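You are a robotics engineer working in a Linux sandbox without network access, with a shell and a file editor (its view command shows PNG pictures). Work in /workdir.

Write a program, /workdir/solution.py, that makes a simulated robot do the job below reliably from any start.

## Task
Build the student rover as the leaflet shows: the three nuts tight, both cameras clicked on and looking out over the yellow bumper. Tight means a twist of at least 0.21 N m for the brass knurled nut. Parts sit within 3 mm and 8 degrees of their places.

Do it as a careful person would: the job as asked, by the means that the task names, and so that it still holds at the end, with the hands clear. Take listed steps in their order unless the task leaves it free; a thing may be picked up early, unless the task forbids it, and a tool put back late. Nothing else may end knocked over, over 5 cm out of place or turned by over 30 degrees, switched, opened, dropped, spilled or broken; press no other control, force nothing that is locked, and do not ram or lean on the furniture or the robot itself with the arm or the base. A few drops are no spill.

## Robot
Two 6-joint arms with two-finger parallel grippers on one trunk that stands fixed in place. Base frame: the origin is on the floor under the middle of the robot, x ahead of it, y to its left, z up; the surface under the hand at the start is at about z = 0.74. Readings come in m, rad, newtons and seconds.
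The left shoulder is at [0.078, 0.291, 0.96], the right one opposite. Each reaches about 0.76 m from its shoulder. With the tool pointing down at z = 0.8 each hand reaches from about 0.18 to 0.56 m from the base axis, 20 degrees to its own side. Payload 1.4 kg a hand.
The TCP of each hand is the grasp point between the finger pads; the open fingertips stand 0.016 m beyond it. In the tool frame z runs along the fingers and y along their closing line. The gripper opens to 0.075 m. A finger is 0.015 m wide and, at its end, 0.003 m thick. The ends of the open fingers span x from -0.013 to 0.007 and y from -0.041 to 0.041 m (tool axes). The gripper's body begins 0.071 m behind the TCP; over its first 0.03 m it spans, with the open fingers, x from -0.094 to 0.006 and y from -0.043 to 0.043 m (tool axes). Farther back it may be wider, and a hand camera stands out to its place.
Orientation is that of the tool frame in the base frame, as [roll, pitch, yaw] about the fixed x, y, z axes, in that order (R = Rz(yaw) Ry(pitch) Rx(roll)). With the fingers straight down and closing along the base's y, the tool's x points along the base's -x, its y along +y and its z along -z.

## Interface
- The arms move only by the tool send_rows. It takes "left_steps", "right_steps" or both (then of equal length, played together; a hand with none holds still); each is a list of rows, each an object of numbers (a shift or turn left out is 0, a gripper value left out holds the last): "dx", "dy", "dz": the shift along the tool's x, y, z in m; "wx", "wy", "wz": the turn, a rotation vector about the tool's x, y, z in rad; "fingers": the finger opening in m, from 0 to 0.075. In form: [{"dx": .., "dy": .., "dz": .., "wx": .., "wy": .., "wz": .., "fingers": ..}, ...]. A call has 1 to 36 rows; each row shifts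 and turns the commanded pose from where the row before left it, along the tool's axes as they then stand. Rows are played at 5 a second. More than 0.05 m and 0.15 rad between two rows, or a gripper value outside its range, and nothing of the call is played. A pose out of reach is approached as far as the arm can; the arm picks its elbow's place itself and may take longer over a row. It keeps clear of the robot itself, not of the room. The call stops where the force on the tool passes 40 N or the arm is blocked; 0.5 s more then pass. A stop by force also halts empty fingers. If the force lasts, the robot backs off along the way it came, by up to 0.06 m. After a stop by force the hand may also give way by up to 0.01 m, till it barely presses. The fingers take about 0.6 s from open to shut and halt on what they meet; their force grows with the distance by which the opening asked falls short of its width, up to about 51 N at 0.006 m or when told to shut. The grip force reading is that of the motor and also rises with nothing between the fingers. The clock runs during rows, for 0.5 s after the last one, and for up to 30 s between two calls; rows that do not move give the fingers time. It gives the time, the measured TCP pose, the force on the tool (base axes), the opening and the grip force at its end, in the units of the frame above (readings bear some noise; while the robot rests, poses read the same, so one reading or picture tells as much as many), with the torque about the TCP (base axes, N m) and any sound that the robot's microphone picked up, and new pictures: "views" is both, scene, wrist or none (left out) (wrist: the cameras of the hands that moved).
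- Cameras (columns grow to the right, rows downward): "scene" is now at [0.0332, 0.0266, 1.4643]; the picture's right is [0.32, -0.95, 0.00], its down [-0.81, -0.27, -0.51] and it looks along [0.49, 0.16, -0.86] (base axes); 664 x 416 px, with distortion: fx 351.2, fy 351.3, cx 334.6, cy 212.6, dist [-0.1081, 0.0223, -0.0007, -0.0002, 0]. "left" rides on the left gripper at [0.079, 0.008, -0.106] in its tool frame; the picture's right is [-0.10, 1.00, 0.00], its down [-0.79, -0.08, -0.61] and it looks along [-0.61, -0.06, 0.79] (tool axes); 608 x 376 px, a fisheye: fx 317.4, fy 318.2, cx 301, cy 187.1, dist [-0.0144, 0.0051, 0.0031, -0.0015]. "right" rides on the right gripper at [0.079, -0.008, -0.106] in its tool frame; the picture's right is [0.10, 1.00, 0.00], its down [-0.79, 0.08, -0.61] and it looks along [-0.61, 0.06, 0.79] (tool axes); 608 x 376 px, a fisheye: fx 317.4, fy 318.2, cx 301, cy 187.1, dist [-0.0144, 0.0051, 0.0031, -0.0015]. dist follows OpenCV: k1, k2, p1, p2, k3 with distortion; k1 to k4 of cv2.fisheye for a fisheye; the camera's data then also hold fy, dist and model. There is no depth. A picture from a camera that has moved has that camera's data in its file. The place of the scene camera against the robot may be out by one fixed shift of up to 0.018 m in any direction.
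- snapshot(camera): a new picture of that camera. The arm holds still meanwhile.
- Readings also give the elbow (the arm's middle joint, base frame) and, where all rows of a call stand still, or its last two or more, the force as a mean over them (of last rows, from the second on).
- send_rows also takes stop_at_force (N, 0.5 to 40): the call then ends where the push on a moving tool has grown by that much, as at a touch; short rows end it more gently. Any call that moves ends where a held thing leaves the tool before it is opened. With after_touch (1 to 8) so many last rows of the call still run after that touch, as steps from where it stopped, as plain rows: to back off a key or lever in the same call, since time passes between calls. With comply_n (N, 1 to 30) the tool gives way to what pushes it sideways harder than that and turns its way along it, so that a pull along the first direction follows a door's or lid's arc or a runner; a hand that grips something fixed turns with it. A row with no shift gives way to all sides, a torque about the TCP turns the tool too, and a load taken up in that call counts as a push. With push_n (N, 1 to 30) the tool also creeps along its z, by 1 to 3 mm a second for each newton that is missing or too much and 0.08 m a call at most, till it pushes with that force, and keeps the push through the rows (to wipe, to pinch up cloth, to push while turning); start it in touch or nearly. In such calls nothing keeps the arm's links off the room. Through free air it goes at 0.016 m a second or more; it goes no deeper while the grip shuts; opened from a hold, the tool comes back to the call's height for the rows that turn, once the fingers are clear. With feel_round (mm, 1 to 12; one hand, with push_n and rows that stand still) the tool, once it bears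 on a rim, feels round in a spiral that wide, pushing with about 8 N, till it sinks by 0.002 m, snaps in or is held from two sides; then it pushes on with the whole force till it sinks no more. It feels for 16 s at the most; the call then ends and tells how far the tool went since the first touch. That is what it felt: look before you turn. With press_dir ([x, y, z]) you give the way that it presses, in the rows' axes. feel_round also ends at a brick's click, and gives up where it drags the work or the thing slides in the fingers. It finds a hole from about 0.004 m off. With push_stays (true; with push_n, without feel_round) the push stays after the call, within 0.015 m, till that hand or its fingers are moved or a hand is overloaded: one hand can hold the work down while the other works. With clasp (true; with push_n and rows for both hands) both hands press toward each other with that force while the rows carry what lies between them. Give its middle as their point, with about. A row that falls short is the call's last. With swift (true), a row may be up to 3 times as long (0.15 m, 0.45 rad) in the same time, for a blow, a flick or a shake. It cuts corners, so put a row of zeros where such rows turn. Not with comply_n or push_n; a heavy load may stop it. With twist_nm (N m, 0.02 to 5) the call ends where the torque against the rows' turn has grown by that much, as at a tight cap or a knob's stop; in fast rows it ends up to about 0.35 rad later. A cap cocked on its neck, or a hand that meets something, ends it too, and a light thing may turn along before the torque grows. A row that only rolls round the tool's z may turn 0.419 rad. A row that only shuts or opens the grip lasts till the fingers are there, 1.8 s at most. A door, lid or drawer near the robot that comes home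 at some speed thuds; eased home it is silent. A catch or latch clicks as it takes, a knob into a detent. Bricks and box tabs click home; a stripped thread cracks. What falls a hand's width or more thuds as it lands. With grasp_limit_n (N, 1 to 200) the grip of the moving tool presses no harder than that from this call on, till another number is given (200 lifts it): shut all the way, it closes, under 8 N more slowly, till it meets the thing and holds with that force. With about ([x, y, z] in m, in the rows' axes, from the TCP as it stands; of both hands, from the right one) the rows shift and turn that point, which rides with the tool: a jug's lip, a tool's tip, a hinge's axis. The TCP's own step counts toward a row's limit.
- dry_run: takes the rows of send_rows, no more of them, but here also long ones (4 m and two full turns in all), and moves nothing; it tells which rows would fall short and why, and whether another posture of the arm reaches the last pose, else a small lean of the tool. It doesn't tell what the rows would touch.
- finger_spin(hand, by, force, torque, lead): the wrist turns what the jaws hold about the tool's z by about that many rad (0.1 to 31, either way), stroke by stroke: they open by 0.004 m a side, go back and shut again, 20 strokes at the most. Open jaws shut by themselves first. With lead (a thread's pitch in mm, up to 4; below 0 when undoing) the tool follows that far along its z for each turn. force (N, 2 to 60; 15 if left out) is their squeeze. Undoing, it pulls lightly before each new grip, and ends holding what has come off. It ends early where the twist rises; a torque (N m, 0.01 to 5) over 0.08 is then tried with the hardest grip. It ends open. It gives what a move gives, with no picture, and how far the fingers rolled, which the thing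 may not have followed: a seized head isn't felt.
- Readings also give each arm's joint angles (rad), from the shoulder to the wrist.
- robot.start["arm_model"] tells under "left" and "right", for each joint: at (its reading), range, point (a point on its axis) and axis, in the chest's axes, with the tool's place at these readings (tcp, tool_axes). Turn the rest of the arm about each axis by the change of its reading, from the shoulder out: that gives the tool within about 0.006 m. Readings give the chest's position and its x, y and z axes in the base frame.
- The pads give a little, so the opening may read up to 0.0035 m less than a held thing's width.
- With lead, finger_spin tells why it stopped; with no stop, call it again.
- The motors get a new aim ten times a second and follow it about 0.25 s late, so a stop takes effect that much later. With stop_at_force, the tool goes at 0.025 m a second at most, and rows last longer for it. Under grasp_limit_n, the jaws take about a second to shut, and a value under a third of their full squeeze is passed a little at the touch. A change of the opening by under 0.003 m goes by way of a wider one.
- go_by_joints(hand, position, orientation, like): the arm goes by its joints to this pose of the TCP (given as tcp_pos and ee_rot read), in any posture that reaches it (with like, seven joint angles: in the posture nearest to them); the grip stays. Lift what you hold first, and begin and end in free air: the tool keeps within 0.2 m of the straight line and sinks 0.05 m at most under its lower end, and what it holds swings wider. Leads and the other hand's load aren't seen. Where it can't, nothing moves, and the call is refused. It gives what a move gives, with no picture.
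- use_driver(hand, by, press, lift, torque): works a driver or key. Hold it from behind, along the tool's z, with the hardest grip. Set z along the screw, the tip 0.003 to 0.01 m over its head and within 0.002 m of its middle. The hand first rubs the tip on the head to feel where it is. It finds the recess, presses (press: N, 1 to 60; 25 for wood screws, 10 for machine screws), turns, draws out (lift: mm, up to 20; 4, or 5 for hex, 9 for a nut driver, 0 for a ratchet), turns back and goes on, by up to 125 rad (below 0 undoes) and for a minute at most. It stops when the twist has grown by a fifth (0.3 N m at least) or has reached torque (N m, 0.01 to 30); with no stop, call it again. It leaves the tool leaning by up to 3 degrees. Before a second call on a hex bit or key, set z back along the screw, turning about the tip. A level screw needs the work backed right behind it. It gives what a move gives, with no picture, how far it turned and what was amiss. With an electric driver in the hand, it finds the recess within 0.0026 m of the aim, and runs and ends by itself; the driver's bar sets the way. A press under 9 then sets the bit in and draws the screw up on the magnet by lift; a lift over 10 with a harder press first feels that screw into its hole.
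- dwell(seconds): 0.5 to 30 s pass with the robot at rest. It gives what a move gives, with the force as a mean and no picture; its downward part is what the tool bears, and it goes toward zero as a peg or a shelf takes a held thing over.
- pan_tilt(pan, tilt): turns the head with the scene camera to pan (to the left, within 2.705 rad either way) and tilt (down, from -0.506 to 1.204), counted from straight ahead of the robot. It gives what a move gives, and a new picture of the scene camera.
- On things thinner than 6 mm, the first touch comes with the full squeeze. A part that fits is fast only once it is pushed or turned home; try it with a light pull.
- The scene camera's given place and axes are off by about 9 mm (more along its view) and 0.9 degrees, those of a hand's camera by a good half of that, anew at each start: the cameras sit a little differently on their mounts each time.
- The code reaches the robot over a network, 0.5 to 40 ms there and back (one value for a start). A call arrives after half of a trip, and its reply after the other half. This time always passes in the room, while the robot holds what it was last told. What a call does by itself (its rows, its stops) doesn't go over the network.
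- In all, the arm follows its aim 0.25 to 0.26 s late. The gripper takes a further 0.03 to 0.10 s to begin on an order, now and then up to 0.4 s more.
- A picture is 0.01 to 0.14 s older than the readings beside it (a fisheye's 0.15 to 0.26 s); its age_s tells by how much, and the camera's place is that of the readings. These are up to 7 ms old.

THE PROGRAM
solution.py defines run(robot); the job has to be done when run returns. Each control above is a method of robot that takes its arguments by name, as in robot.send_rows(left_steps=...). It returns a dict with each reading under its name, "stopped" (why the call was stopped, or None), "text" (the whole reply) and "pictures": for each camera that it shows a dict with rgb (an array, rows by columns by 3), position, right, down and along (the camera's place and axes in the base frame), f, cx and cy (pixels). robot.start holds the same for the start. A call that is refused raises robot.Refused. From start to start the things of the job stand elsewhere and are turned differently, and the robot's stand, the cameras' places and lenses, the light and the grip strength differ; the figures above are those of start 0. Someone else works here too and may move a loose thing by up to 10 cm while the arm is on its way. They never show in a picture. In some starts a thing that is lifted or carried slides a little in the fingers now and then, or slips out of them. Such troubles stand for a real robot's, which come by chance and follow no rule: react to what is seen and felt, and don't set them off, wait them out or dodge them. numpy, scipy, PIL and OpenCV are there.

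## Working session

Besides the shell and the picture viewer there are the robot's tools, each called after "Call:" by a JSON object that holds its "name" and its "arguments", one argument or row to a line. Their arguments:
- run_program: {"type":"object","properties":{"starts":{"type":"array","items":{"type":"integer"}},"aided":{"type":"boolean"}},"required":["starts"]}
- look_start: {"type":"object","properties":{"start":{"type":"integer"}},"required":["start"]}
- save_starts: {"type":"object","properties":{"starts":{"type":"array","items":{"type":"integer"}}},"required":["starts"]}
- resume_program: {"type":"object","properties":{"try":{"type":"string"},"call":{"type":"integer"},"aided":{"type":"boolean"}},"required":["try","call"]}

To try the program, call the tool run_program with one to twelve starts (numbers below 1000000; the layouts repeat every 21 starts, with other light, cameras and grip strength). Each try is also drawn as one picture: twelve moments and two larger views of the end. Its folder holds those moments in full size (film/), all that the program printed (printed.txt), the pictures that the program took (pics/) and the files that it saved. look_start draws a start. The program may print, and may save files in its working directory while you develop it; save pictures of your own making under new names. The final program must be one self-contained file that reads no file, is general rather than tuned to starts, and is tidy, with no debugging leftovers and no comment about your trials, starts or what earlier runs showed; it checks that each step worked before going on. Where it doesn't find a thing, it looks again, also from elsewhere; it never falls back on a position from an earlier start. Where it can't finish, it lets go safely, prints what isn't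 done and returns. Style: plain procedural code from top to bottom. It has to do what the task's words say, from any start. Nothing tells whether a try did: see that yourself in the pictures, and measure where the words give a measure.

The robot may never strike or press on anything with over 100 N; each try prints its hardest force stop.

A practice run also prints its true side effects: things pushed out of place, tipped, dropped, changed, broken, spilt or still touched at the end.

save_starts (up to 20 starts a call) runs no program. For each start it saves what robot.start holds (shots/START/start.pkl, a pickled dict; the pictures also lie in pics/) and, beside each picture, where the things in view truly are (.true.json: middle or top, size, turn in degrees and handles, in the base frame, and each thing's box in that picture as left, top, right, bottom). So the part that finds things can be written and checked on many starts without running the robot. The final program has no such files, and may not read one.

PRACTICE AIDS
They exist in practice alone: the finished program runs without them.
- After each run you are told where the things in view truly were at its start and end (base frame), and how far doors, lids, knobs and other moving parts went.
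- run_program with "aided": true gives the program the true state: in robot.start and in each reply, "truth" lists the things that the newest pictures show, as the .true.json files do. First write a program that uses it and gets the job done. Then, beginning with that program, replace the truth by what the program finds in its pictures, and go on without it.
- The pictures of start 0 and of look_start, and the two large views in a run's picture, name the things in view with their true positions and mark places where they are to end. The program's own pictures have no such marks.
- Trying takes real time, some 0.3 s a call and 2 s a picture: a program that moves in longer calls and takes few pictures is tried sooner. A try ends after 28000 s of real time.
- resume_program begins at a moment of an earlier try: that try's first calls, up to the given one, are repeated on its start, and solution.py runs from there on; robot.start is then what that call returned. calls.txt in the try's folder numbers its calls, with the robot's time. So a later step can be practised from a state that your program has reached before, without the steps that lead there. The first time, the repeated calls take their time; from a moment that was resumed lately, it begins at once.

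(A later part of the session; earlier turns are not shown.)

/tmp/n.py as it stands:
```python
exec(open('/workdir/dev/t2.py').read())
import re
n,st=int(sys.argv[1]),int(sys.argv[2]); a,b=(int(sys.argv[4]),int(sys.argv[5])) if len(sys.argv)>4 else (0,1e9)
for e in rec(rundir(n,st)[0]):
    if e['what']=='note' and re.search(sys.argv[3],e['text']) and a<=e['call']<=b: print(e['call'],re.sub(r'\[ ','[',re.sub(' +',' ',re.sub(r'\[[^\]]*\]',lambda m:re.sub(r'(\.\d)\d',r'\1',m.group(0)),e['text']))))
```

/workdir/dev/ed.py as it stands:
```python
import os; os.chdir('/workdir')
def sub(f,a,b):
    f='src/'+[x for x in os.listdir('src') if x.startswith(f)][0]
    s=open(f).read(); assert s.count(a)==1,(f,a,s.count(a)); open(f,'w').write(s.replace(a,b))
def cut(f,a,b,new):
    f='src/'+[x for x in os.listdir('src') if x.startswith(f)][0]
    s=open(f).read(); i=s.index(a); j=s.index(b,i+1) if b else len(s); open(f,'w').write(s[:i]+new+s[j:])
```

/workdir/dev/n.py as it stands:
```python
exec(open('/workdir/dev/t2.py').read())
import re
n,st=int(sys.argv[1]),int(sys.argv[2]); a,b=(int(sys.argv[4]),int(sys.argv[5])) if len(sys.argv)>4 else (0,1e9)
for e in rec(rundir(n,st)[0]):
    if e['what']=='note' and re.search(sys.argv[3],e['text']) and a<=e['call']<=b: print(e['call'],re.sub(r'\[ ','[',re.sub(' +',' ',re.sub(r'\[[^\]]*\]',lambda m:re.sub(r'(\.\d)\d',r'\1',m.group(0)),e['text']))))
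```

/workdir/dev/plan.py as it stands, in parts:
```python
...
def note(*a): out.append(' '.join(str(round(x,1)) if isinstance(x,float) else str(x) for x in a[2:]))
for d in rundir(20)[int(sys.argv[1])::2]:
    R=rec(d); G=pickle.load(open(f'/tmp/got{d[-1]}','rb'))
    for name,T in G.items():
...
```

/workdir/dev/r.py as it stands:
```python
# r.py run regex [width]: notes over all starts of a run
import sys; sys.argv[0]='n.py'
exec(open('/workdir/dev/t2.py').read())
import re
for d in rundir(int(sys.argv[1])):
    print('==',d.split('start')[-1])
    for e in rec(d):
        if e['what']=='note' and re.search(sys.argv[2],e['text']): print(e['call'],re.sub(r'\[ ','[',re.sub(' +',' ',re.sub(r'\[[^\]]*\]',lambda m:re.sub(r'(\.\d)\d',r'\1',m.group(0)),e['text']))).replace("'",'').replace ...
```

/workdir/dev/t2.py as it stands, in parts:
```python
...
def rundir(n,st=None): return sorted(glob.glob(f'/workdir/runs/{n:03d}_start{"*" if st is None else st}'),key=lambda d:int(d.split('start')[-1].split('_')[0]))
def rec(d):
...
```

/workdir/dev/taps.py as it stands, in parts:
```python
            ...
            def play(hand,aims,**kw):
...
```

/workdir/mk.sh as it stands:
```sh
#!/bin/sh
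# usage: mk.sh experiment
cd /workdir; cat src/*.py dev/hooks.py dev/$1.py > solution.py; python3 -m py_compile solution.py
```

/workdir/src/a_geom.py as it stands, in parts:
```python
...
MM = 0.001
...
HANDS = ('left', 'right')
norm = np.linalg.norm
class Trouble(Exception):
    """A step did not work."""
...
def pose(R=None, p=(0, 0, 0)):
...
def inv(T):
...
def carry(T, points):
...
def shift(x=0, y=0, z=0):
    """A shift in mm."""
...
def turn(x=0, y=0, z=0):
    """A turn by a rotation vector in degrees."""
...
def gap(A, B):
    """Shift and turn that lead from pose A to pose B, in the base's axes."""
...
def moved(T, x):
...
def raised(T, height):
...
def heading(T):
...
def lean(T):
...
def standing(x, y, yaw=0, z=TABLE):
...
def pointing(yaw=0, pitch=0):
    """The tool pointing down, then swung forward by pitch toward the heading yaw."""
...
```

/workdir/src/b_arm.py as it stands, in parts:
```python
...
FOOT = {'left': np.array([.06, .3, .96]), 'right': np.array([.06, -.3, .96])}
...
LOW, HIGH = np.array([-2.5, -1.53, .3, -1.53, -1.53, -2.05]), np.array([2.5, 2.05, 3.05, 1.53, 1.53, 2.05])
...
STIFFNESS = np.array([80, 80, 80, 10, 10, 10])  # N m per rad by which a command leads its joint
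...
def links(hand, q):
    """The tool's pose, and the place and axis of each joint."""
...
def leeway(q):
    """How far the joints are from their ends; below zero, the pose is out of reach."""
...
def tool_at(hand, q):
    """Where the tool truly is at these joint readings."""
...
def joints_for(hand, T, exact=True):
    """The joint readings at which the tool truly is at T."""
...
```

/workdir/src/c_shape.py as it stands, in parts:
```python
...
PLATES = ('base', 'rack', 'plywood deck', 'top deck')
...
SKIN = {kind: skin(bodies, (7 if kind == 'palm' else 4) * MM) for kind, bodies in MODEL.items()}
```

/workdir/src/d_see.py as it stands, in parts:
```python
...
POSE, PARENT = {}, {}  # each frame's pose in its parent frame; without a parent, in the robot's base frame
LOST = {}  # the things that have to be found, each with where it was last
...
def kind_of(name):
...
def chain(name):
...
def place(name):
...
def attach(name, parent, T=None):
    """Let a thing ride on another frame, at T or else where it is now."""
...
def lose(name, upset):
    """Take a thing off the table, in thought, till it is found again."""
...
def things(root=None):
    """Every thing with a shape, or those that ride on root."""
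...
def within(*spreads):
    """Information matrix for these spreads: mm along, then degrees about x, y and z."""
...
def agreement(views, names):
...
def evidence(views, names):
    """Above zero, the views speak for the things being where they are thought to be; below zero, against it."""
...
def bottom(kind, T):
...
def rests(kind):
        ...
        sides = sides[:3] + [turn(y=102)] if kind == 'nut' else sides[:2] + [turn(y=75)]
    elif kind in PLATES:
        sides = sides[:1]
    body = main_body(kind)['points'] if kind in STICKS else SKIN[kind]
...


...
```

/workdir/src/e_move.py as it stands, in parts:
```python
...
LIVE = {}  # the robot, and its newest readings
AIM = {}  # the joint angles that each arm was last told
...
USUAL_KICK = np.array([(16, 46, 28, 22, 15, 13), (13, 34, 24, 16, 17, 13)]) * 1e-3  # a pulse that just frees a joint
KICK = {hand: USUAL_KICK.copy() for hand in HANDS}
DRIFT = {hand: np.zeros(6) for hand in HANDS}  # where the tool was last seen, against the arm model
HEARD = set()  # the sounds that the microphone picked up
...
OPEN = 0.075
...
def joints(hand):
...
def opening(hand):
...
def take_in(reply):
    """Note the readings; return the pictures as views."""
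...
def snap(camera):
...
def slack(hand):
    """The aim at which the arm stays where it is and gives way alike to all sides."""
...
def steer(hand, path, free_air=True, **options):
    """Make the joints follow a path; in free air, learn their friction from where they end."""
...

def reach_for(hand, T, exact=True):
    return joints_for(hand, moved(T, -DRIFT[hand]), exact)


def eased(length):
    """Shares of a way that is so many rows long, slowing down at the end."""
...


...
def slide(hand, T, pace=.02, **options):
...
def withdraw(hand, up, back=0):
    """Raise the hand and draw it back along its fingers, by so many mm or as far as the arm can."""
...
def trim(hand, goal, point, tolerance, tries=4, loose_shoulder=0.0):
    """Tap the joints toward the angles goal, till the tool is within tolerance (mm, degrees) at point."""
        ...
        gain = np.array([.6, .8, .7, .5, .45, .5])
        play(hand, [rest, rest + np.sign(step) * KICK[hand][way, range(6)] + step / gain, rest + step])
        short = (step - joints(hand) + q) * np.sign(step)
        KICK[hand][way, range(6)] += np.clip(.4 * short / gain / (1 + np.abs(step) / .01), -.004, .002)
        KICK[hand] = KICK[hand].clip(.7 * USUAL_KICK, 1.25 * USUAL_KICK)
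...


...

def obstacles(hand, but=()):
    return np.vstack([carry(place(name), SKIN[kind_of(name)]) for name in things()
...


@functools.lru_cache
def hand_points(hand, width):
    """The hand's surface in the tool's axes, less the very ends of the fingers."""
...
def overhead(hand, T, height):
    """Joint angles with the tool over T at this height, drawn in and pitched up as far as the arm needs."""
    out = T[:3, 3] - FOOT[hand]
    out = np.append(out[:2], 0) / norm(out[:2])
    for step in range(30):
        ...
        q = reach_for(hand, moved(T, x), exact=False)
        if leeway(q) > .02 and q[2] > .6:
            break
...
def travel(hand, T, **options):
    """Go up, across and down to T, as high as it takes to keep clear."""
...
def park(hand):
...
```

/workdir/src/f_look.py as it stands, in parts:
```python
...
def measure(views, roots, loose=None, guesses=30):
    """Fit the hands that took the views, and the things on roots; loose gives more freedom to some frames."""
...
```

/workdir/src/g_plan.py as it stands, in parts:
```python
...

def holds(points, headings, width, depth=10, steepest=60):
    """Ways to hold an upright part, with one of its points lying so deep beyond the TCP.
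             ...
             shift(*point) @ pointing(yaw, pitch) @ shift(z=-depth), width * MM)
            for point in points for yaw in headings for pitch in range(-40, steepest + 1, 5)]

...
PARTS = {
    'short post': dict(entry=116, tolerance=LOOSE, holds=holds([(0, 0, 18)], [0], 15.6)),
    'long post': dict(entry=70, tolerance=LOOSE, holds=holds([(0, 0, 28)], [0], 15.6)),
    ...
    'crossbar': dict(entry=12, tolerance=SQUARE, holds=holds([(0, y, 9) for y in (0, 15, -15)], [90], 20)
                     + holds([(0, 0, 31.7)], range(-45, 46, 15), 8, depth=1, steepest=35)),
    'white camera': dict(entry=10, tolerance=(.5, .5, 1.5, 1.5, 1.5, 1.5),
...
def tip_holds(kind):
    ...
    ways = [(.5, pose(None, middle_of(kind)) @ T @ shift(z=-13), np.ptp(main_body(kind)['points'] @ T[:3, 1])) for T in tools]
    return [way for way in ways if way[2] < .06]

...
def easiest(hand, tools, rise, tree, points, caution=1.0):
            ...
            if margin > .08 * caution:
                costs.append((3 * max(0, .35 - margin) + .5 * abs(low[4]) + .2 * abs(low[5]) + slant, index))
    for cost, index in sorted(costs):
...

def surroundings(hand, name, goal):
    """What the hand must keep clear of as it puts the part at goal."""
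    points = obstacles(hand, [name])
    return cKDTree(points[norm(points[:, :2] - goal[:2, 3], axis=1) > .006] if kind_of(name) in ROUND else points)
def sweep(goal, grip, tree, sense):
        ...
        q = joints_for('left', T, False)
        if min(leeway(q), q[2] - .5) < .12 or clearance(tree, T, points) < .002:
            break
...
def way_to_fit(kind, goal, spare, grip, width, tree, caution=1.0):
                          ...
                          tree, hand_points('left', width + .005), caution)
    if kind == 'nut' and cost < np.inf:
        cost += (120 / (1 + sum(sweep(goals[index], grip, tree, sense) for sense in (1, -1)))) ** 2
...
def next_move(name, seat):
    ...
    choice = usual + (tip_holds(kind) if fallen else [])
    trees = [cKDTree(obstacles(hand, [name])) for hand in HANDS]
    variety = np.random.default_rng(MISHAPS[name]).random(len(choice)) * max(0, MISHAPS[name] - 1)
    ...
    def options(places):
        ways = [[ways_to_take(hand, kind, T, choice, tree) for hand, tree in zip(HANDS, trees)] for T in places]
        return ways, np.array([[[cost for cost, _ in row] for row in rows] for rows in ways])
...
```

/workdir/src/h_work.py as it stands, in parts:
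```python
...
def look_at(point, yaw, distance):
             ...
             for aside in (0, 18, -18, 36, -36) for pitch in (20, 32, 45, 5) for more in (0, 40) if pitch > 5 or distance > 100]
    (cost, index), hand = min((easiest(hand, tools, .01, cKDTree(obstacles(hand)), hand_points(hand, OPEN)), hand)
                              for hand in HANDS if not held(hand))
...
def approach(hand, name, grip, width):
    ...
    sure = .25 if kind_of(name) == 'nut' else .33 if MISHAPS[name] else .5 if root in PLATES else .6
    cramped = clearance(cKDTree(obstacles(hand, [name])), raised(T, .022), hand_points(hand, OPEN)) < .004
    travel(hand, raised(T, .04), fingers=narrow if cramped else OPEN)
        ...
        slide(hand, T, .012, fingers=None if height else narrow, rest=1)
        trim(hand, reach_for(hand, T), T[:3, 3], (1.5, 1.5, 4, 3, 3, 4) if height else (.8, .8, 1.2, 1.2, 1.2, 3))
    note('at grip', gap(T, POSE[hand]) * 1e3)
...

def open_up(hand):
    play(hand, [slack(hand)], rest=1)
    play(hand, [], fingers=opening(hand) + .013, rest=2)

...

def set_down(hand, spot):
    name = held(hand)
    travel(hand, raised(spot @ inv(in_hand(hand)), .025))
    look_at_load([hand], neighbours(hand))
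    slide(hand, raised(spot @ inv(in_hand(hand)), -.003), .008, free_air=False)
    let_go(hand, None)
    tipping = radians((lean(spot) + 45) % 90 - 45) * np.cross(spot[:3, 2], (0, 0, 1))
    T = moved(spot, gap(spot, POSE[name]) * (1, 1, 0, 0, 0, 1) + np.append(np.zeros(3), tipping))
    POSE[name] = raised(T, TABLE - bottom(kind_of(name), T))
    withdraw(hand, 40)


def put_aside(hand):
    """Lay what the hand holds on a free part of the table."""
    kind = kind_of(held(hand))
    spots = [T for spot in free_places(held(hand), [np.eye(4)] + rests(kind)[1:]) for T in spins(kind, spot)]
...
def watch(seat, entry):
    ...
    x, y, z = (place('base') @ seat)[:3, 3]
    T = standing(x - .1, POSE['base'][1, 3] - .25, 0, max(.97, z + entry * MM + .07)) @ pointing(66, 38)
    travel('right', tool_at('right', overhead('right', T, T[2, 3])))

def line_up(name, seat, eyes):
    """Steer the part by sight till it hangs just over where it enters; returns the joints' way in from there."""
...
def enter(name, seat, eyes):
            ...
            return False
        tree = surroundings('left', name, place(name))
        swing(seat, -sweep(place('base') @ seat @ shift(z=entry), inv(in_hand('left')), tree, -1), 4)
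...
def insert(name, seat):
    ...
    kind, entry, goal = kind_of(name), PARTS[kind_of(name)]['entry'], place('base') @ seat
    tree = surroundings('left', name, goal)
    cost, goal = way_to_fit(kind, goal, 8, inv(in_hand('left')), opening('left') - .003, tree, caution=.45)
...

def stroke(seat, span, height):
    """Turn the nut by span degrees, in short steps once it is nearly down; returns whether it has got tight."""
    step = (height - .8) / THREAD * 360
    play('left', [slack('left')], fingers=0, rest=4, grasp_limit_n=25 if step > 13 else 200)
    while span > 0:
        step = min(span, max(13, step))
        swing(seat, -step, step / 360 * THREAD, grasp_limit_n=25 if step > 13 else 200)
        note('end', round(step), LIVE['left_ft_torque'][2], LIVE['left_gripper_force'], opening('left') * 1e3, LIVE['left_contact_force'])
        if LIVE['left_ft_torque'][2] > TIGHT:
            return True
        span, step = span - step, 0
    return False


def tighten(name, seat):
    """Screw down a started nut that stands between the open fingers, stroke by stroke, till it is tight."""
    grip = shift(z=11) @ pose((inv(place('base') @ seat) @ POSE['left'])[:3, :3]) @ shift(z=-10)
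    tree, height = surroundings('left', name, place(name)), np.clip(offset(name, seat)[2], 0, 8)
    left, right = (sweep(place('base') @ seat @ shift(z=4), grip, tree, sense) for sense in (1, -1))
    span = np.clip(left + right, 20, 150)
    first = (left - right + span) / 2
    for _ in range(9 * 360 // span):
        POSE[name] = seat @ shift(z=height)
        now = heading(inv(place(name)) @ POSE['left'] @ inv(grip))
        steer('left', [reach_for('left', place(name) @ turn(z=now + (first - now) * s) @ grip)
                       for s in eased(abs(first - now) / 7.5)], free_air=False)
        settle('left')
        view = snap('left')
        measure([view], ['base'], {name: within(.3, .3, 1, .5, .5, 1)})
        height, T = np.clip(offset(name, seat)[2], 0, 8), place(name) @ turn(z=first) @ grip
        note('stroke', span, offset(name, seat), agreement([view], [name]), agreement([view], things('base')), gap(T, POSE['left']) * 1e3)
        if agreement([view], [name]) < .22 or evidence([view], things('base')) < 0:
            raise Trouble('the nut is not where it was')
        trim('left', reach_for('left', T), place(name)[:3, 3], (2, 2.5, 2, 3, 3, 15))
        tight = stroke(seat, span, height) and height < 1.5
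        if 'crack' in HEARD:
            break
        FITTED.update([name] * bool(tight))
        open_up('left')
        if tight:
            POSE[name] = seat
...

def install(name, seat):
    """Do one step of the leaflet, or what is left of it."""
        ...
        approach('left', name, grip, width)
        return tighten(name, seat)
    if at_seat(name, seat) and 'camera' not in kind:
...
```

```bash
cd /workdir && cat > /tmp/q.py <<'E'
import sys; sys.argv[0]='n.py'
exec(open('/workdir/dev/t2.py').read())
np.set_printoptions(suppress=True,linewidth=200,precision=1)
T=pickle.load(open('/tmp/taps.pkl','rb')); TC={(t['start'],t['call']) for t in T if t['hand']=='left' and t['tol']>.5}
rows=[]
def resid(e):
    LIVE.update(e['reply']); q=joints('left'); A,p,a=links('left',q)
    J=np.vstack([np.cross(a,A[:3,3]-p).T,a.T]); tau=-J.T@np.r_[LIVE['left_contact_force'],LIVE['left_ft_torque']]
    return q,(tau/STIFFNESS-(e['aim']['left']-q))*1e3
for n in (21,24):
  for d in rundir(n):
    k=0; st=int(d[-3:])
    for e in rec(d):
        if e['what']!='call': continue
        if e['name']=='go_by_joints' and e['opts']['hand']=='left': k=0; q,r=resid(e); rows.append([0,q[2],*r])
        elif (st,e['call']) in TC: k+=1; q,r=resid(e); rows.append([k,q[2],*r])
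        if st==100 and 251<=e['call']<=258 or st==114 and 731<=e['call']<=737 or st==101 and 133<=e['call']<=141: print(st,e['call'],e['name'],resid(e)[1],(e['aim']['left']-resid(e)[0])*1e3)
rows=np.array(rows)
for lo,hi in((0,.9),(.9,1.2),(1.2,4)):
    for a,b in((0,0),(1,1),(2,2),(3,4),(5,99)):
        m=(rows[:,1]>lo)&(rows[:,1]<hi)&(rows[:,0]>=a)&(rows[:,0]<=b); print(lo,a,m.sum(),rows[m,2:].mean(0),rows[m,2:].std(0))
E
python3 /tmp/q.py
```

```text
100 251 send_rows [ -5.    6.5 -13.1  76.5   3.6 -10.5] [ -2.4  10.6  26.6 -27.9  12.2  10.5]
100 252 go_by_joints [ -3.3  12.9   7.9 118.8   2.8  -9.2] [ -2.8  13.9  15.8 -17.3  11.3  10.5]
100 254 send_rows [  3.7 -11.8 -17.5 -19.5  -9.4   4.6] [ -3.2  20.1  17.4 -18.    9.8   2.7]
100 255 send_rows [ 0.2  5.1 13.8 63.2  6.3  1.6] [-1.4  3.1 -2.8  1.3 -3.3 -0.4]
100 256 send_rows [   2.   -17.4  -34.2 -204.4   -3.3   10.4] [-1.3  2.5  4.2 -3.  -0.8  1.1]
100 257 send_rows [  0.1   0.7 -31.2 -11.6   0.1   3.7] [ -0.4  -0.8  28.4 -14.5   2.4   1.4]
100 258 send_rows [   5.4   -5.9  -53.7 -133.2   -1.2   12.5] [ -3.4   1.1  35.5 -13.4  -2.4  -1.7]
101 133 send_rows [ -1.6 -11.3   1.2   5.1  -3.8  -0.6] [-0.3 25.6  6.2 -6.1 14.9  8.8]
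101 134 send_rows [ 0.6  9.3 12.  37.2 -4.1  2.1] [-0.9  1.6 -3.  -2.4  2.9 -2.1]
101 135 send_rows [ -3.4   4.9  18.5  73.9   9.2 -13.8] [ 1.1 -2.7 -9.3  6.9 -0.5 -1.1]
101 137 send_rows [-4.7 -3.9  4.7 49.5 -1.5 -8.1] [  5.3  21.6   8.4 -10.4  -1.4  -1.7]
101 138 send_rows [ -5.6  18.4  26.2 176.5  11.6 -33. ] [ 2.6 -2.6 -0.  -2.7 -0.3 -0.6]
101 139 send_rows [ -1.   -5.1   5.8 -55.3   0.4   6.7] [  1.9   1.8 -12.7   6.9  -0.6  -1.4]
101 140 send_rows [   4.2  -17.2  -25.3 -162.9  -22.6   32.9] [2.7 3.5 1.4 1.5 2.  1.2]
101 141 send_rows [  1.7  14.2  63.  178.3 -11.1 -27. ] [  0.3   2.9 -33.4  16.9  -1.5  -1.7]
114 731 send_rows [   1.3  -54.8   -1.7 -305.5   14.4  -33.9] [ -6.2  32.6 -34.7  29.6 -17.1 -22.2]
114 732 go_by_joints [  -1.6  -51.8   -0.6 -302.1   22.   -40.8] [ -6.   32.5 -34.8  23.5 -15.6 -13.2]
114 734 send_rows [  3.2   2.7  -0.8  41.6 -14.7   2.7] [ 0.9 -8.9  0.8 -5.7 -1.   0.9]
114 735 send_rows [  4.3  -6.6  -8.4 -65.7  -9.5 -10.3] [-0.4  2.4  0.5  3.6 -3.2  0.3]
114 736 send_rows [  -7.6  -11.6  -67.1 -214.7   18.   -33.5] [ -2.6  -4.9  38.4 -13.8  -2.6  -2.8]
114 737 send_rows [  5.   23.9 -38.2  63.9  -6.8   6. ] [ -0.6 -11.6  48.3 -21.    0.4   0.8]
0 0 330 [  -2.5  -32.   -13.  -184.7   17.2  -25.2] [  4.5  21.1  12.6 142.1  15.5  18.8]
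0 1 240 [ -0.5  -3.   -0.  -28.6  -2.3  -1.8] [  4.6  12.8  19.7 111.9  10.1  18. ]
0 2 130 [ 0.2  1.2  3.6 11.  -2.6  1.5] [  4.9  14.   20.6 118.1  10.1  18.9]
0 3 131 [ -0.7  -1.4  -2.5 -20.5  -1.2  -2.5] [  5.3  15.9  25.  122.4  11.   19.7]
0 5 30 [  1.1  -2.   -1.2 -18.4  -4.    2. ] [ 4.9 12.2 14.9 88.5  8.9  9.6]
0.9 0 446 [ -0.7 -16.1  -7.5 -76.1   4.4 -10.6] [  3.8  24.4  13.1 152.1  14.3  16.8]
0.9 1 251 [ -0.4  -1.9  -0.6 -12.8  -2.6   0.3] [ 4.   9.7 15.4 84.9  9.5  9.1]
0.9 2 194 [ -0.1  -2.7  -0.7 -18.9  -1.9   1.1] [ 4.   8.5 14.3 73.9  8.9  7.7]
0.9 3 307 [ -0.5  -2.    0.6 -10.8  -1.2   0.9] [ 3.9  9.5 15.3 84.1  9.   7.1]
0.9 5 142 [-0.7 -1.3  0.8 -4.7 -0.5 -0. ] [ 3.3  9.  15.6 79.6  7.6  5.1]
1.2 0 1222 [-0.8  4.   1.  22.5 -3.   1.2] [  3.8  24.2  11.9 133.8  16.2  15.7]
1.2 1 330 [-0.5 -0.7  0.3 -4.3 -1.7 -0.1] [ 3.4  5.4  8.7 46.8 10.3  7.5]
1.2 2 151 [-0.7  0.7 -0.8 -6.8 -0.8  0.8] [ 2.8  5.8  9.  43.4  8.7  5.8]
1.2 3 165 [  0.1  -0.5  -0.5 -11.9  -3.1   0.9] [ 3.3  5.7  7.3 38.1  9.6  6. ]
1.2 5 51 [-0.3  1.1 -0.2 -4.2 -0.4  0.5] [ 3.5  5.1  9.5 46.  11.6  5.8]
```

```bash
cd /workdir && cat > /tmp/e.py <<'E'
exec(open('/workdir/dev/ed.py').read())
sub('e',"""rest + step])
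        short =""","""rest + step])
        settle(hand)
        short =""")
E
python3 /tmp/e.py; cat > dev/x7.py <<'E'
def experiment(robot):
    global settle
    LIVE['robot']=robot; take_in(robot.start); rng=np.random.default_rng(1); real=settle
    for hand in HANDS:
        AIM[hand]=joints(hand); attach('palm#'+hand,hand,np.eye(4))
    park('right'); h='left'
    for x in (.555,.535,.48,.42):
        T=standing(x,.22,0,.96)@pointing(0,15)
        for mode in (0,1):
            KICK[h]=USUAL_KICK.copy(); out=[]
            for k in range(22):
                settle=real; slide(h,raised(T,.02),rest=1) if k else travel(h,raised(T,.02)); real(h); G=T@shift(*rng.normal(size=3)); slide(h,G,.012,rest=1)
                if not mode: settle=lambda h:None
                a=norm(gap(G,POSE[h])[:3]); n=trim(h,reach_for(h,G),G[:3,3],(.8,.8,1.2,1.2,1.2,3),6); out.append((a*1e3,norm(gap(G,POSE[h])[:3])*1e3,n))
            out=np.array(out); print(x,mode,'q2 %.2f'%joints(h)[2],'pre',np.percentile(out[:,0],[50,90,100]),'post',np.percentile(out[:,1],[50,90,100]),'taps %.1f'%out[:,2].mean())
E
./mk.sh x7
```

```text
(no output)
```

Call:
{"name": "run_program", "arguments": {
  "starts": [114,100],
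  "aided": true
}}

```text
start 114: the program ran to its end; ended at 4 s after 2 calls; force stops 0; side effects: none; picture: runs/025_start114/film.png
truly, at the start (base frame, m): round drive base middle [0.508, 0.216, 0.826], turned -72.0 degrees; blue battery pack middle [0.438, 0.037, 0.755], turned -96.0 degrees; blue battery pack middle [0.449, -0.021, 0.755], turned -97.0 degrees; short black post middle [0.534, 0.02, 0.774], turned -90.0 degrees; long silver post middle [0.586, 0.02, 0.782], turned -90.0 degrees; short black post middle [0.534, -0.03, 0.774], turned -90.0 degrees; long silver post middle [0.586, -0.03, 0.782], turned -90.0 degrees; short black post middle [0.534, -0.08, 0.774], turned -90.0 degrees; long silver post middle [0.586, -0.08, 0.782], turned -90.0 degrees; plywood deck middle [0.356, 0.523, 0.748], turned -86.0 degrees; mini computer middle [0.428, -0.146, 0.754], turned -100.0 degrees; black top deck middle [0.541, 0.485, 0.75], turned -95.0 degrees; mast rod middle [0.534, -0.13, 0.789], turned -90.0 degrees; mast rod middle [0.586, -0.13, 0.789], turned -90.0 degrees; red crossbar middle [0.314, 0.299, 0.751], turned -104.0 degrees; brass knurled nut middle [0.316, 0.074, 0.748], turned 175.0 degrees
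truly, at the end (base frame, m): round drive base middle [0.508, 0.216, 0.826], turned -72.0 degrees; blue battery pack middle [0.438, 0.037, 0.755], turned -96.0 degrees; blue battery pack middle [0.449, -0.021, 0.755], turned -97.0 degrees; short black post middle [0.534, 0.02, 0.774], turned -90.0 degrees; long silver post middle [0.586, 0.02, 0.782], turned -90.0 degrees; short black post middle [0.534, -0.03, 0.774], turned -90.0 degrees; long silver post middle [0.586, -0.03, 0.782], turned -90.0 degrees; short black post middle [0.534, -0.08, 0.774], turned -90.0 degrees; long silver post middle [0.586, -0.08, 0.782], turned -90.0 degrees; plywood deck middle [0.356, 0.523, 0.748], turned -86.0 degrees; mini computer middle [0.428, -0.146, 0.754], turned -100.0 degrees; black top deck middle [0.541, 0.485, 0.75], turned -95.0 degrees; mast rod middle [0.534, -0.13, 0.789], turned -90.0 degrees; mast rod middle [0.586, -0.13, 0.789], turned -90.0 degrees; red crossbar middle [0.314, 0.299, 0.751], turned -104.0 degrees; brass knurled nut middle [0.316, 0.074, 0.748], turned 175.0 degrees

start 100: the program ran to its end; ended at 4 s after 2 calls; force stops 0; side effects: none; picture: runs/025_start100/film.png
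truly, at the start (base frame, m): round drive base middle [0.465, 0.252, 0.826], turned -89.0 degrees; blue battery pack middle [0.458, 0.083, 0.755], turned -91.0 degrees; blue battery pack middle [0.451, -0.009, 0.755], turned -102.0 degrees; short black post middle [0.534, 0.02, 0.774], turned -90.0 degrees; long silver post middle [0.586, 0.02, 0.782], turned -90.0 degrees; short black post middle [0.534, -0.03, 0.774], turned -90.0 degrees; long silver post middle [0.586, -0.03, 0.782], turned -90.0 degrees; short black post middle [0.534, -0.08, 0.774], turned -90.0 degrees; long silver post middle [0.586, -0.08, 0.782], turned -90.0 degrees; plywood deck middle [0.343, 0.495, 0.748], turned -90.0 degrees; mini computer middle [0.435, -0.121, 0.754], turned -110.0 degrees; black top deck middle [0.523, 0.492, 0.75], turned -91.0 degrees; mast rod middle [0.534, -0.13, 0.789], turned -90.0 degrees; mast rod middle [0.586, -0.13, 0.789], turned -90.0 degrees; red crossbar middle [0.291, 0.251, 0.751], turned -103.0 degrees; brass knurled nut middle [0.354, 0.096, 0.748], turned -177.0 degrees
truly, at the end (base frame, m): round drive base middle [0.465, 0.252, 0.826], turned -89.0 degrees; blue battery pack middle [0.458, 0.083, 0.755], turned -91.0 degrees; blue battery pack middle [0.451, -0.009, 0.755], turned -102.0 degrees; short black post middle [0.534, 0.02, 0.774], turned -90.0 degrees; long silver post middle [0.586, 0.02, 0.782], turned -90.0 degrees; short black post middle [0.534, -0.03, 0.774], turned -90.0 degrees; long silver post middle [0.586, -0.03, 0.782], turned -90.0 degrees; short black post middle [0.534, -0.08, 0.774], turned -90.0 degrees; long silver post middle [0.586, -0.08, 0.782], turned -90.0 degrees; plywood deck middle [0.343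, 0.495, 0.748], turned -90.0 degrees; mini computer middle [0.435, -0.121, 0.754], turned -110.0 degrees; black top deck middle [0.523, 0.492, 0.75], turned -91.0 degrees; mast rod middle [0.534, -0.13, 0.789], turned -90.0 degrees; mast rod middle [0.586, -0.13, 0.789], turned -90.0 degrees; red crossbar middle [0.291, 0.251, 0.751], turned -103.0 degrees; brass knurled nut middle [0.354, 0.096, 0.748], turned -177.0 degrees
```

```bash
cd /workdir && python3 dev/r.py 25 CRASH; python3 - <<'E'
s=open('/workdir/dev/x7.py').read()
s=s.replace("""    for x in (.555,.535,.48,.42):
        T=standing(x,.22,0,.96)@pointing(0,15)""","""    for x in (.68,.85,1.1,1.5):
        T=min((standing(u,.36,0,.95)@pointing(0,15) for u in np.arange(.35,.62,.002)),key=lambda T:abs(joints_for(h,T)[2]-x))""").replace("raised(T,.02)","shift(-6)@raised(T,.015)")
open('/workdir/dev/x7.py','w').write(s)
E
./mk.sh x7
```

```text
== 100
2 CRASH [(travel, 999)] Trouble(the left arm cannot reach [0.5 0.2 0.9])
== 114
2 CRASH [(travel, 999)] Trouble(the left arm cannot reach [0.5 0.2 0.9])
```

Call:
{"name": "run_program", "arguments": {
  "starts": [114],
  "aided": true
}}

```text
start 114: the program ran to its end; ended at 1431 s after 1323 calls; force stops 0; side effects: none; picture: runs/026_start114/film.png
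truly, at the start (base frame, m): round drive base middle [0.508, 0.216, 0.826], turned -72.0 degrees; blue battery pack middle [0.438, 0.037, 0.755], turned -96.0 degrees; blue battery pack middle [0.449, -0.021, 0.755], turned -97.0 degrees; short black post middle [0.534, 0.02, 0.774], turned -90.0 degrees; long silver post middle [0.586, 0.02, 0.782], turned -90.0 degrees; short black post middle [0.534, -0.03, 0.774], turned -90.0 degrees; long silver post middle [0.586, -0.03, 0.782], turned -90.0 degrees; short black post middle [0.534, -0.08, 0.774], turned -90.0 degrees; long silver post middle [0.586, -0.08, 0.782], turned -90.0 degrees; plywood deck middle [0.356, 0.523, 0.748], turned -86.0 degrees; mini computer middle [0.428, -0.146, 0.754], turned -100.0 degrees; black top deck middle [0.541, 0.485, 0.75], turned -95.0 degrees; mast rod middle [0.534, -0.13, 0.789], turned -90.0 degrees; mast rod middle [0.586, -0.13, 0.789], turned -90.0 degrees; red crossbar middle [0.314, 0.299, 0.751], turned -104.0 degrees; brass knurled nut middle [0.316, 0.074, 0.748], turned 175.0 degrees
truly, at the end (base frame, m): round drive base middle [0.508, 0.216, 0.826], turned -72.0 degrees; blue battery pack middle [0.438, 0.037, 0.755], turned -96.0 degrees; blue battery pack middle [0.449, -0.021, 0.755], turned -97.0 degrees; short black post middle [0.534, 0.02, 0.774], turned -90.0 degrees; long silver post middle [0.586, 0.02, 0.782], turned -90.0 degrees; short black post middle [0.534, -0.03, 0.774], turned -90.0 degrees; long silver post middle [0.586, -0.03, 0.782], turned -90.0 degrees; short black post middle [0.534, -0.08, 0.774], turned -90.0 degrees; long silver post middle [0.586, -0.08, 0.782], turned -90.0 degrees; plywood deck middle [0.356, 0.523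, 0.748], turned -86.0 degrees; mini computer middle [0.428, -0.146, 0.754], turned -100.0 degrees; black top deck middle [0.541, 0.485, 0.75], turned -95.0 degrees; mast rod middle [0.534, -0.13, 0.789], turned -90.0 degrees; mast rod middle [0.586, -0.13, 0.789], turned -90.0 degrees; red crossbar middle [0.314, 0.299, 0.751], turned -104.0 degrees; brass knurled nut middle [0.316, 0.074, 0.748], turned 175.0 degrees
0.68 0 q2 0.63 pre [ 3.15  7.84 12.73] post [2.24 5.84 8.19] taps 4.6
0.68 1 q2 0.70 pre [4.09 7.36 9.68] post [0.79 2.69 5.23] taps 4.0
0.85 0 q2 0.84 pre [2.22 4.69 5.3 ] post [1.04 2.83 6.71] taps 3.9
0.85 1 q2 0.85 pre [1.57 4.99 6.17] post [0.81 1.14 1.28] taps 2.8
1.1 0 q2 1.11 pre [1.75 3.02 3.26] post [0.73 1.07 1.4 ] taps 2.5
1.1 1 q2 1.09 pre [1.55 2.81 4.85] post [0.81 1.19 2.24] taps 2.1
1.5 0 q2 1.51 pre [2.09 4.34 5.79] post [0.66 0.95 1.31] taps 2.4
1.5 1 q2 1.51 pre [3.19 4.06 5.84] post [0.72 1.   1.09] taps 2.2
```

```bash
cd /workdir && cat > /tmp/e.py <<'E'
exec(open('/workdir/dev/ed.py').read())
sub('e',"""        settle(hand)
        short =""","""        if q[2] < 1.15:
            settle(hand)
        short =""")
# keep the elbow bent
cut('e',"def reach_for(","def eased",'''def outward(hand, T):
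    out = (T[:3, 3] - FOOT[hand]) * (1, 1, 0)
    return out / norm(out)


def reach_for(hand, T):
    """Joint angles for the tool at T. It is pitched up a little where the elbow would be too straight to steer."""
    for pitch in np.arange(0, .12, .003):
        q = joints_for(hand, moved(T, np.r_[0, 0, 0, np.cross(outward(hand, T), (0, 0, pitch))] - DRIFT[hand]))
        if q[2] > .58 and q[3] < HIGH[3] - .02:
            break
    return q


''')
cut('e',"    out = T[:3, 3] - FOOT[hand]\n    out = np.append","        if leeway(q) > .02 and",'''    out = outward(hand, T)
    for step in range(30):
        x = np.r_[(0, 0, height - T[2, 3]) - out * .006 * step, np.cross(out, (0, 0, .012 * step))]
        q = joints_for(hand, moved(T, x - DRIFT[hand]), exact=False)
''')
# obstacles
cut('e',"def obstacles(","@functools",'''def obstacles(*but):
    """Points on all things, but for those that ride on these frames."""
    return np.vstack([carry(place(name), SKIN[kind_of(name)]) for name in things() if set(but).isdisjoint(chain(name))])


''')
sub('g',"points = obstacles(hand, [name])","points = obstacles(name, *HANDS)")
sub('g',"def surroundings(hand, name, goal):","def surroundings(name, goal):")
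sub('g',"What the hand must keep","What a hand must keep")
sub('g',"surroundings('left', name, goal)","surroundings(name, goal)")
sub('g',"    trees = [cKDTree(obstacles(hand, [name])) for hand in HANDS]","    tree = cKDTree(obstacles(name, *HANDS))")
sub('g',"for hand, tree in zip(HANDS, trees)]","for hand in HANDS]")
s=open('src/h_work.py').read()
s=s.replace("surroundings('left', name,","surroundings(name,").replace("obstacles(hand, [name])","obstacles(name, *HANDS)").replace("cKDTree(obstacles(hand))","cKDTree(obstacles(*HANDS))")
open('src/h_work.py','w').write(s)
sub('g',"costs.append((3 * max(0, .35 - margin) + .5","costs.append((3 * max(0, .35 - margin) + (.1 / margin) ** 2 + .5")
sub('g',"if min(leeway(q), q[2] - .5) < .12 or","if leeway(q) < .12 or q[2] < .72 or")
sub('g',"""    if kind == 'nut' and cost < np.inf:""","""    cost += max(0, 130 - lean(grip)) / 4  # nearly level, the hand's camera sees little of the rover
    if kind == 'nut' and cost < np.inf:""")
# crossbar
sub('d',"""    elif kind in PLATES:
        sides = sides[:1]""","""    elif kind == 'crossbar':
        sides[3:] = turn(y=25), turn(x=65)
    elif kind in PLATES:
        sides = sides[:1]""")
sub('g',"""    return [way for way in ways if way[2] < .06]""","""    if kind == 'crossbar':
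        ways += holds([(0, 0, 22.5)], [0], 8, steepest=90, least=45)
    return [way for way in ways if way[2] < .06]""")
sub('g',"def holds(points, headings, width, depth=10, steepest=60):","def holds(points, headings, width, depth=10, pitches=range(-40, 61, 5)):")
sub('g',"for pitch in range(-40, steepest + 1, 5)]","for pitch in pitches]")
sub('g',"depth=1, steepest=35","depth=1, pitches=range(-40, 36, 5)")
sub('g',"steepest=90, least=45","pitches=[*range(-90, -40, 5), *range(45, 91, 5)]")
sub('h',"""    withdraw(hand, 40)


def put_aside""","""    withdraw(hand, 40)
    if norm(tipping) > radians(15):
        lose(name, True)


def put_aside""")
sub('h',"""        set_down(hand, spot)
        park('right')
""","""        set_down(hand, spot)
        if name in LOST:
            take_stock(name)
""")
# watch
cut('h',"    T = standing(x - .1, POSE['base'][1, 3] - .25","def line_up",'''    tree = cKDTree(obstacles('right'))
    for aside in np.arange(.25, .42, .03):
        T = standing(x - .1, POSE['base'][1, 3] - aside, 0, max(.97, z + entry * MM + .07)) @ pointing(66, 38)
        T = tool_at('right', overhead('right', T, T[2, 3]))
        if tree.query(carry(T, hand_points('right', OPEN)[::5]))[0].min() > .08:
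            break
    travel('right', T)


''')
# nuts
cut('h',"def stroke(","def install",'''def stroke(seat, span, height):
    """Turn the nut by span degrees, in short steps once it is nearly down; returns whether it has got tight."""
    step = (height - .8) / THREAD * 360
    play('left', [slack('left')], fingers=0, rest=4, grasp_limit_n=25 if step > 13 else 200)
    while span > 0:
        if opening('left') < .023:
            play('left', [], fingers=.04, rest=3)
            raise Trouble('the fingers missed the nut')
        step = min(span, max(13, step))
        swing(seat, -step, step / 360 * THREAD, grasp_limit_n=25 if step > 13 else 200)
        note('end', round(step), LIVE['left_ft_torque'][2], LIVE['left_gripper_force'], opening('left') * 1e3, LIVE['left_contact_force'])
        if LIVE['left_ft_torque'][2] > TIGHT:
            return True
        span, step = span - step, 0
    return False


def grip_for_turning(name, seat, tree):
    """Have the open fingers round a started nut so that they can turn it well; returns that grip."""
    nut = place(name)
    ways = [(*way_to_fit('nut', nut, 12, grip, width, tree), grip, width) for _, grip, width in PARTS['nut']['holds']]
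    cost, goal, grip, width = min(ways, key=lambda way: way[0])
    now = shift(z=11) @ pose((inv(nut) @ POSE['left'])[:3, :3]) @ shift(z=-10)
    note('turning', cost, way_to_fit('nut', nut, 12, now, width, tree)[0], 180 - lean(grip), 180 - lean(now))
    if norm(gap(nut @ now, POSE['left'])[:3]) < .015 and way_to_fit('nut', nut, 12, now, width, tree)[0] <= cost + 1.2:
        return now
    POSE[name] = inv(place('base')) @ goal
    withdraw('left', 15, 20)
    approach('left', name, grip, width)
    return inv(nut) @ goal @ grip


def tighten(name, seat):
    """Screw down a started nut, stroke by stroke, till it is tight."""
    height = np.clip((bottom('nut', POSE[name]) - seat[2, 3]) / MM, 0, 8)
    POSE[name] = seat @ shift(z=height)
    tree = surroundings(name, place(name))
    grip = grip_for_turning(name, seat, tree)
    left, right = (sweep(place('base') @ seat @ shift(z=4), grip, tree, sense) for sense in (1, -1))
    span = np.clip(left + right, 20, 150)
    first = (left - right + span) / 2
    for _ in range(9 * 360 // span):
        POSE[name] = seat @ shift(z=height)
        now = heading(inv(place(name)) @ POSE['left'] @ inv(grip))
        steer('left', [reach_for('left', place(name) @ turn(z=now + (first - now) * s) @ grip)
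                       for s in eased(abs(first - now) / 7.5)], free_air=False)
        settle('left')
        view = snap('left')
        measure([view], ['base'], {name: within(.3, .3, 1, .5, .5, 1)})
        height, T = np.clip(offset(name, seat)[2], 0, 8), place(name) @ turn(z=first) @ grip
        note('stroke', span, offset(name, seat), agreement([view], [name]), agreement([view], things('base')), gap(T, POSE['left']) * 1e3)
        if agreement([view], [name]) < .22 or evidence([view], things('base')) < 0:
            raise Trouble('the nut is not where it was')
        trim('left', reach_for('left', T), place(name)[:3, 3], (2, 2.5, 2, 3, 3, 15), 6)
        tight = stroke(seat, span, height) and height < 1.5
        if 'crack' in HEARD:
            break
        FITTED.update([name] * bool(tight))
        open_up('left', .04)
        if tight:
            POSE[name] = seat
            return withdraw('left', 15, 20)
        height = max(0, height - span / 360 * THREAD)
    raise Trouble('the nut does not get tight')


''')
cut('h',"        tree = surroundings(name, place(name))\n        (_, goal), grip","        return tighten(name, seat)","")
sub('h',"""def open_up(hand):
    play(hand, [slack(hand)], rest=1)
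    play(hand, [], fingers=opening(hand) + .013, rest=2)""","""def open_up(hand, width=None):
    play(hand, [slack(hand)], rest=1)
    play(hand, [], fingers=width or opening(hand) + .013, rest=2)""")
sub('h',"""            play('left', [], fingers=.04, rest=3)
""","""            open_up('left', .04)
""")
sub('h',"(.8, .8, 1.2, 1.2, 1.2, 3))","(.8, .8, 1.2, 1.2, 1.2, 3), 6)")
E
python3 /tmp/e.py; grep -n "obstacles(\|reach_for(.*exact\|surroundings(" src/*.py dev/plan.py | cut -c1-170; sed -i 's/^    R=rec(d); G=/    R=rec(d); MISHAPS.clear(); G=/' dev/plan.py; ls /tmp/got*; cat dev/par.sh
```

```text
src/e_move.py:188:def obstacles(*but):
src/e_move.py:220:    tree, points, load = cKDTree(obstacles(hand)), hand_points(hand, OPEN)[::3], held(hand)
src/g_plan.py:88:def surroundings(name, goal):
src/g_plan.py:90:    points = obstacles(name, *HANDS)
src/g_plan.py:149:    fallen, near_goal = lean(start) > 20, surroundings(name, goal)
src/g_plan.py:152:    tree = cKDTree(obstacles(name, *HANDS))
src/h_work.py:9:    (cost, index), hand = min((easiest(hand, tools, .01, cKDTree(obstacles(*HANDS)), hand_points(hand, OPEN)), hand)
src/h_work.py:99:    cramped = clearance(cKDTree(obstacles(name, *HANDS)), raised(T, .022), hand_points(hand, OPEN)) < .004
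src/h_work.py:170:    cost, index = easiest(hand, [T @ inv(in_hand(hand)) for T in spots], .04, cKDTree(obstacles(*HANDS)),
src/h_work.py:214:    tree = cKDTree(obstacles('right'))
src/h_work.py:261:        tree = surroundings(name, place(name))
src/h_work.py:287:    tree = surroundings(name, goal)
src/h_work.py:384:    tree = surroundings(name, place(name))
/tmp/got0
/tmp/got1
/tmp/got2
/tmp/got3
/tmp/got4
/tmp/got5
/tmp/got6
/tmp/got7
/tmp/got8
/tmp/got9
#!/bin/bash
cd /workdir; f=$1; shift; (OMP_NUM_THREADS=1 python3 $f 0 "$@" > /tmp/r0 2>&1 & OMP_NUM_THREADS=1 python3 $f 1 "$@" > /tmp/r1 2>&1; wait); cat /tmp/r0 /tmp/r1
```

```bash
cd /workdir && cat > /tmp/e.py <<'E'
exec(open('/workdir/dev/ed.py').read())
sub('h',"""    tipping = radians((lean(spot) + 45) % 90 - 45) * np.cross(spot[:3, 2], (0, 0, 1))
""","""    hinge = np.cross(spot[:3, 2], (0, 0, 1))
    tipping = radians((lean(spot) + 45) % 90 - 45) * hinge / (norm(hinge) + 1e-6)
""")
E
python3 /tmp/e.py; time dev/par.sh dev/plan.py | cut -c1-230
```

```text
0 mast#0 0.49 -0.07 -1 6.2 R 13 l82 p-3 y84 p5 y-30 to l90 0.39 0.04 | 3.2 L 13 l90 p40 y-30 rel50 31s
0 short po 0.50 -0.00 8 10.8 L 16 l80 p0 y-96 p10 y-30 to l90 0.35 0.09 | 2.9 L 16 l90 p40 y-30 rel50 54s
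2 mast#0 0.51 -0.10 20 3.4 L 13 l90 p40 y-60 rel50 28s
4 nut#0 0.51 0.08 5 11.9 R 27 l178 p47 y29 p-33 y-60 to l102 0.37 -0.03 | 7.4 L 27 l102 p12 y-60 p-0 y-90 to l90 0.37 0.35 | 4.9 L 27 l90 p-35 y90 rel55 97s
4 long pos 0.49 -0.01 22 3.1 L 16 l91 p44 y20 rel45 2s
4 mast#0 0.67 -0.22 -4 8.6 R 13 l85 p15 y-2 p20 y-30 to l90 0.43 0.04 | 3.3 L 13 l90 p40 y-30 rel50 45s
6 short po 0.50 0.03 8 6.0 L 16 l89 p19 y6 p20 y-30 to l90 0.37 0.11 | 3.2 L 16 l90 p40 y-30 rel50 62s
6 long pos 0.53 0.01 22 2.8 L 16 l92 p48 y-26 rel40 2s
8 crossbar 0.31 0.28 11 9.8 L 14 l88 p0 y-109 p0 y-30 to l90 0.33 0.03 | 7.4 L 8 l90 p-20 y-120 p45 y-30 to l25 0.35 0.02 | 2.6 L 8 l25 p5 y-30 rel30 93s
8 black ca 0.29 -0.02 13 8.2 L 26 l91 p45 y-124 p-45 y-240 to l90 0.40 0.35 | 3.7 L 24 l90 p55 y30 rel35 15s
8 nut#0 0.34 -0.06 6 11.9 R 27 l179 p-29 y-30 p48 y30 to l102 0.34 0.04 | 7.4 L 27 l102 p3 y30 p15 y90 to l90 0.39 0.33 | 4.8 L 27 l90 p-35 y90 rel55 76s
8 long pos 0.57 0.11 8 6.6 R 16 l89 p38 y81 p-50 y-50 to l0 0.35 0.04 | 0.6 L 16 l0 p25 y-40 rel25 41s
8 short po 0.44 0.02 20 1.6 L 16 l180 p15 y-40 rel15 10s
1 long pos 0.66 0.07 7 3.6 L 16 l88 p38 y-4 rel50 44s
1 short po 0.43 0.12 8 5.1 L 16 l91 p45 y-38 rel45 53s
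3 mast#0 0.58 -0.05 19 6.8 R 13 l89 p19 y51 p20 y-30 to l90 0.39 0.04 | 3.2 L 13 l90 p40 y-30 rel50 38s
3 short po 0.55 0.04 34 1.0 L 16 l179 p21 y-41 rel20 5s
5 white ca 0.33 0.11 13 6.1 L 24 l91 p1 y-93 p0 y30 to l90 0.36 0.32 | 4.1 L 44 l90 p-35 y-240 rel55 47s
5 nut#1 0.32 0.02 6 11.6 R 27 l180 p45 y61 p-33 y-240 to l102 0.39 -0.03 | 7.0 L 27 l102 p8 y-60 p20 y60 to l90 0.34 0.33 | 4.7 L 27 l90 p-35 y60 rel55 97s
5 crossbar 0.36 0.14 15 11.6 L 20 l163 p49 y-57 p-55 y-120 to l65 0.35 0.33 | 2.0 L 20 l65 p-15 y60 rel50 44s
5 short po 0.48 0.01 8 6.1 R 40 l90 p17 y26 p20 y60 to l90 0.39 0.09 | 2.9 L 16 l90 p40 y-30 rel50 52s
7 mast#0 0.59 -0.08 22 4.2 L 13 l90 p40 y-49 rel50 21s
7 short po 0.52 0.08 8 7.1 L 16 l89 p16 y-38 p15 y-30 to l90 0.33 0.13 | 3.0 L 16 l90 p40 y-30 rel50 44s
9 long pos 0.57 -0.07 21 3.8 L 16 l89 p44 y-18 rel45 39s
real	9m15.438s
user	17m11.133s
sys	0m0.274s
```

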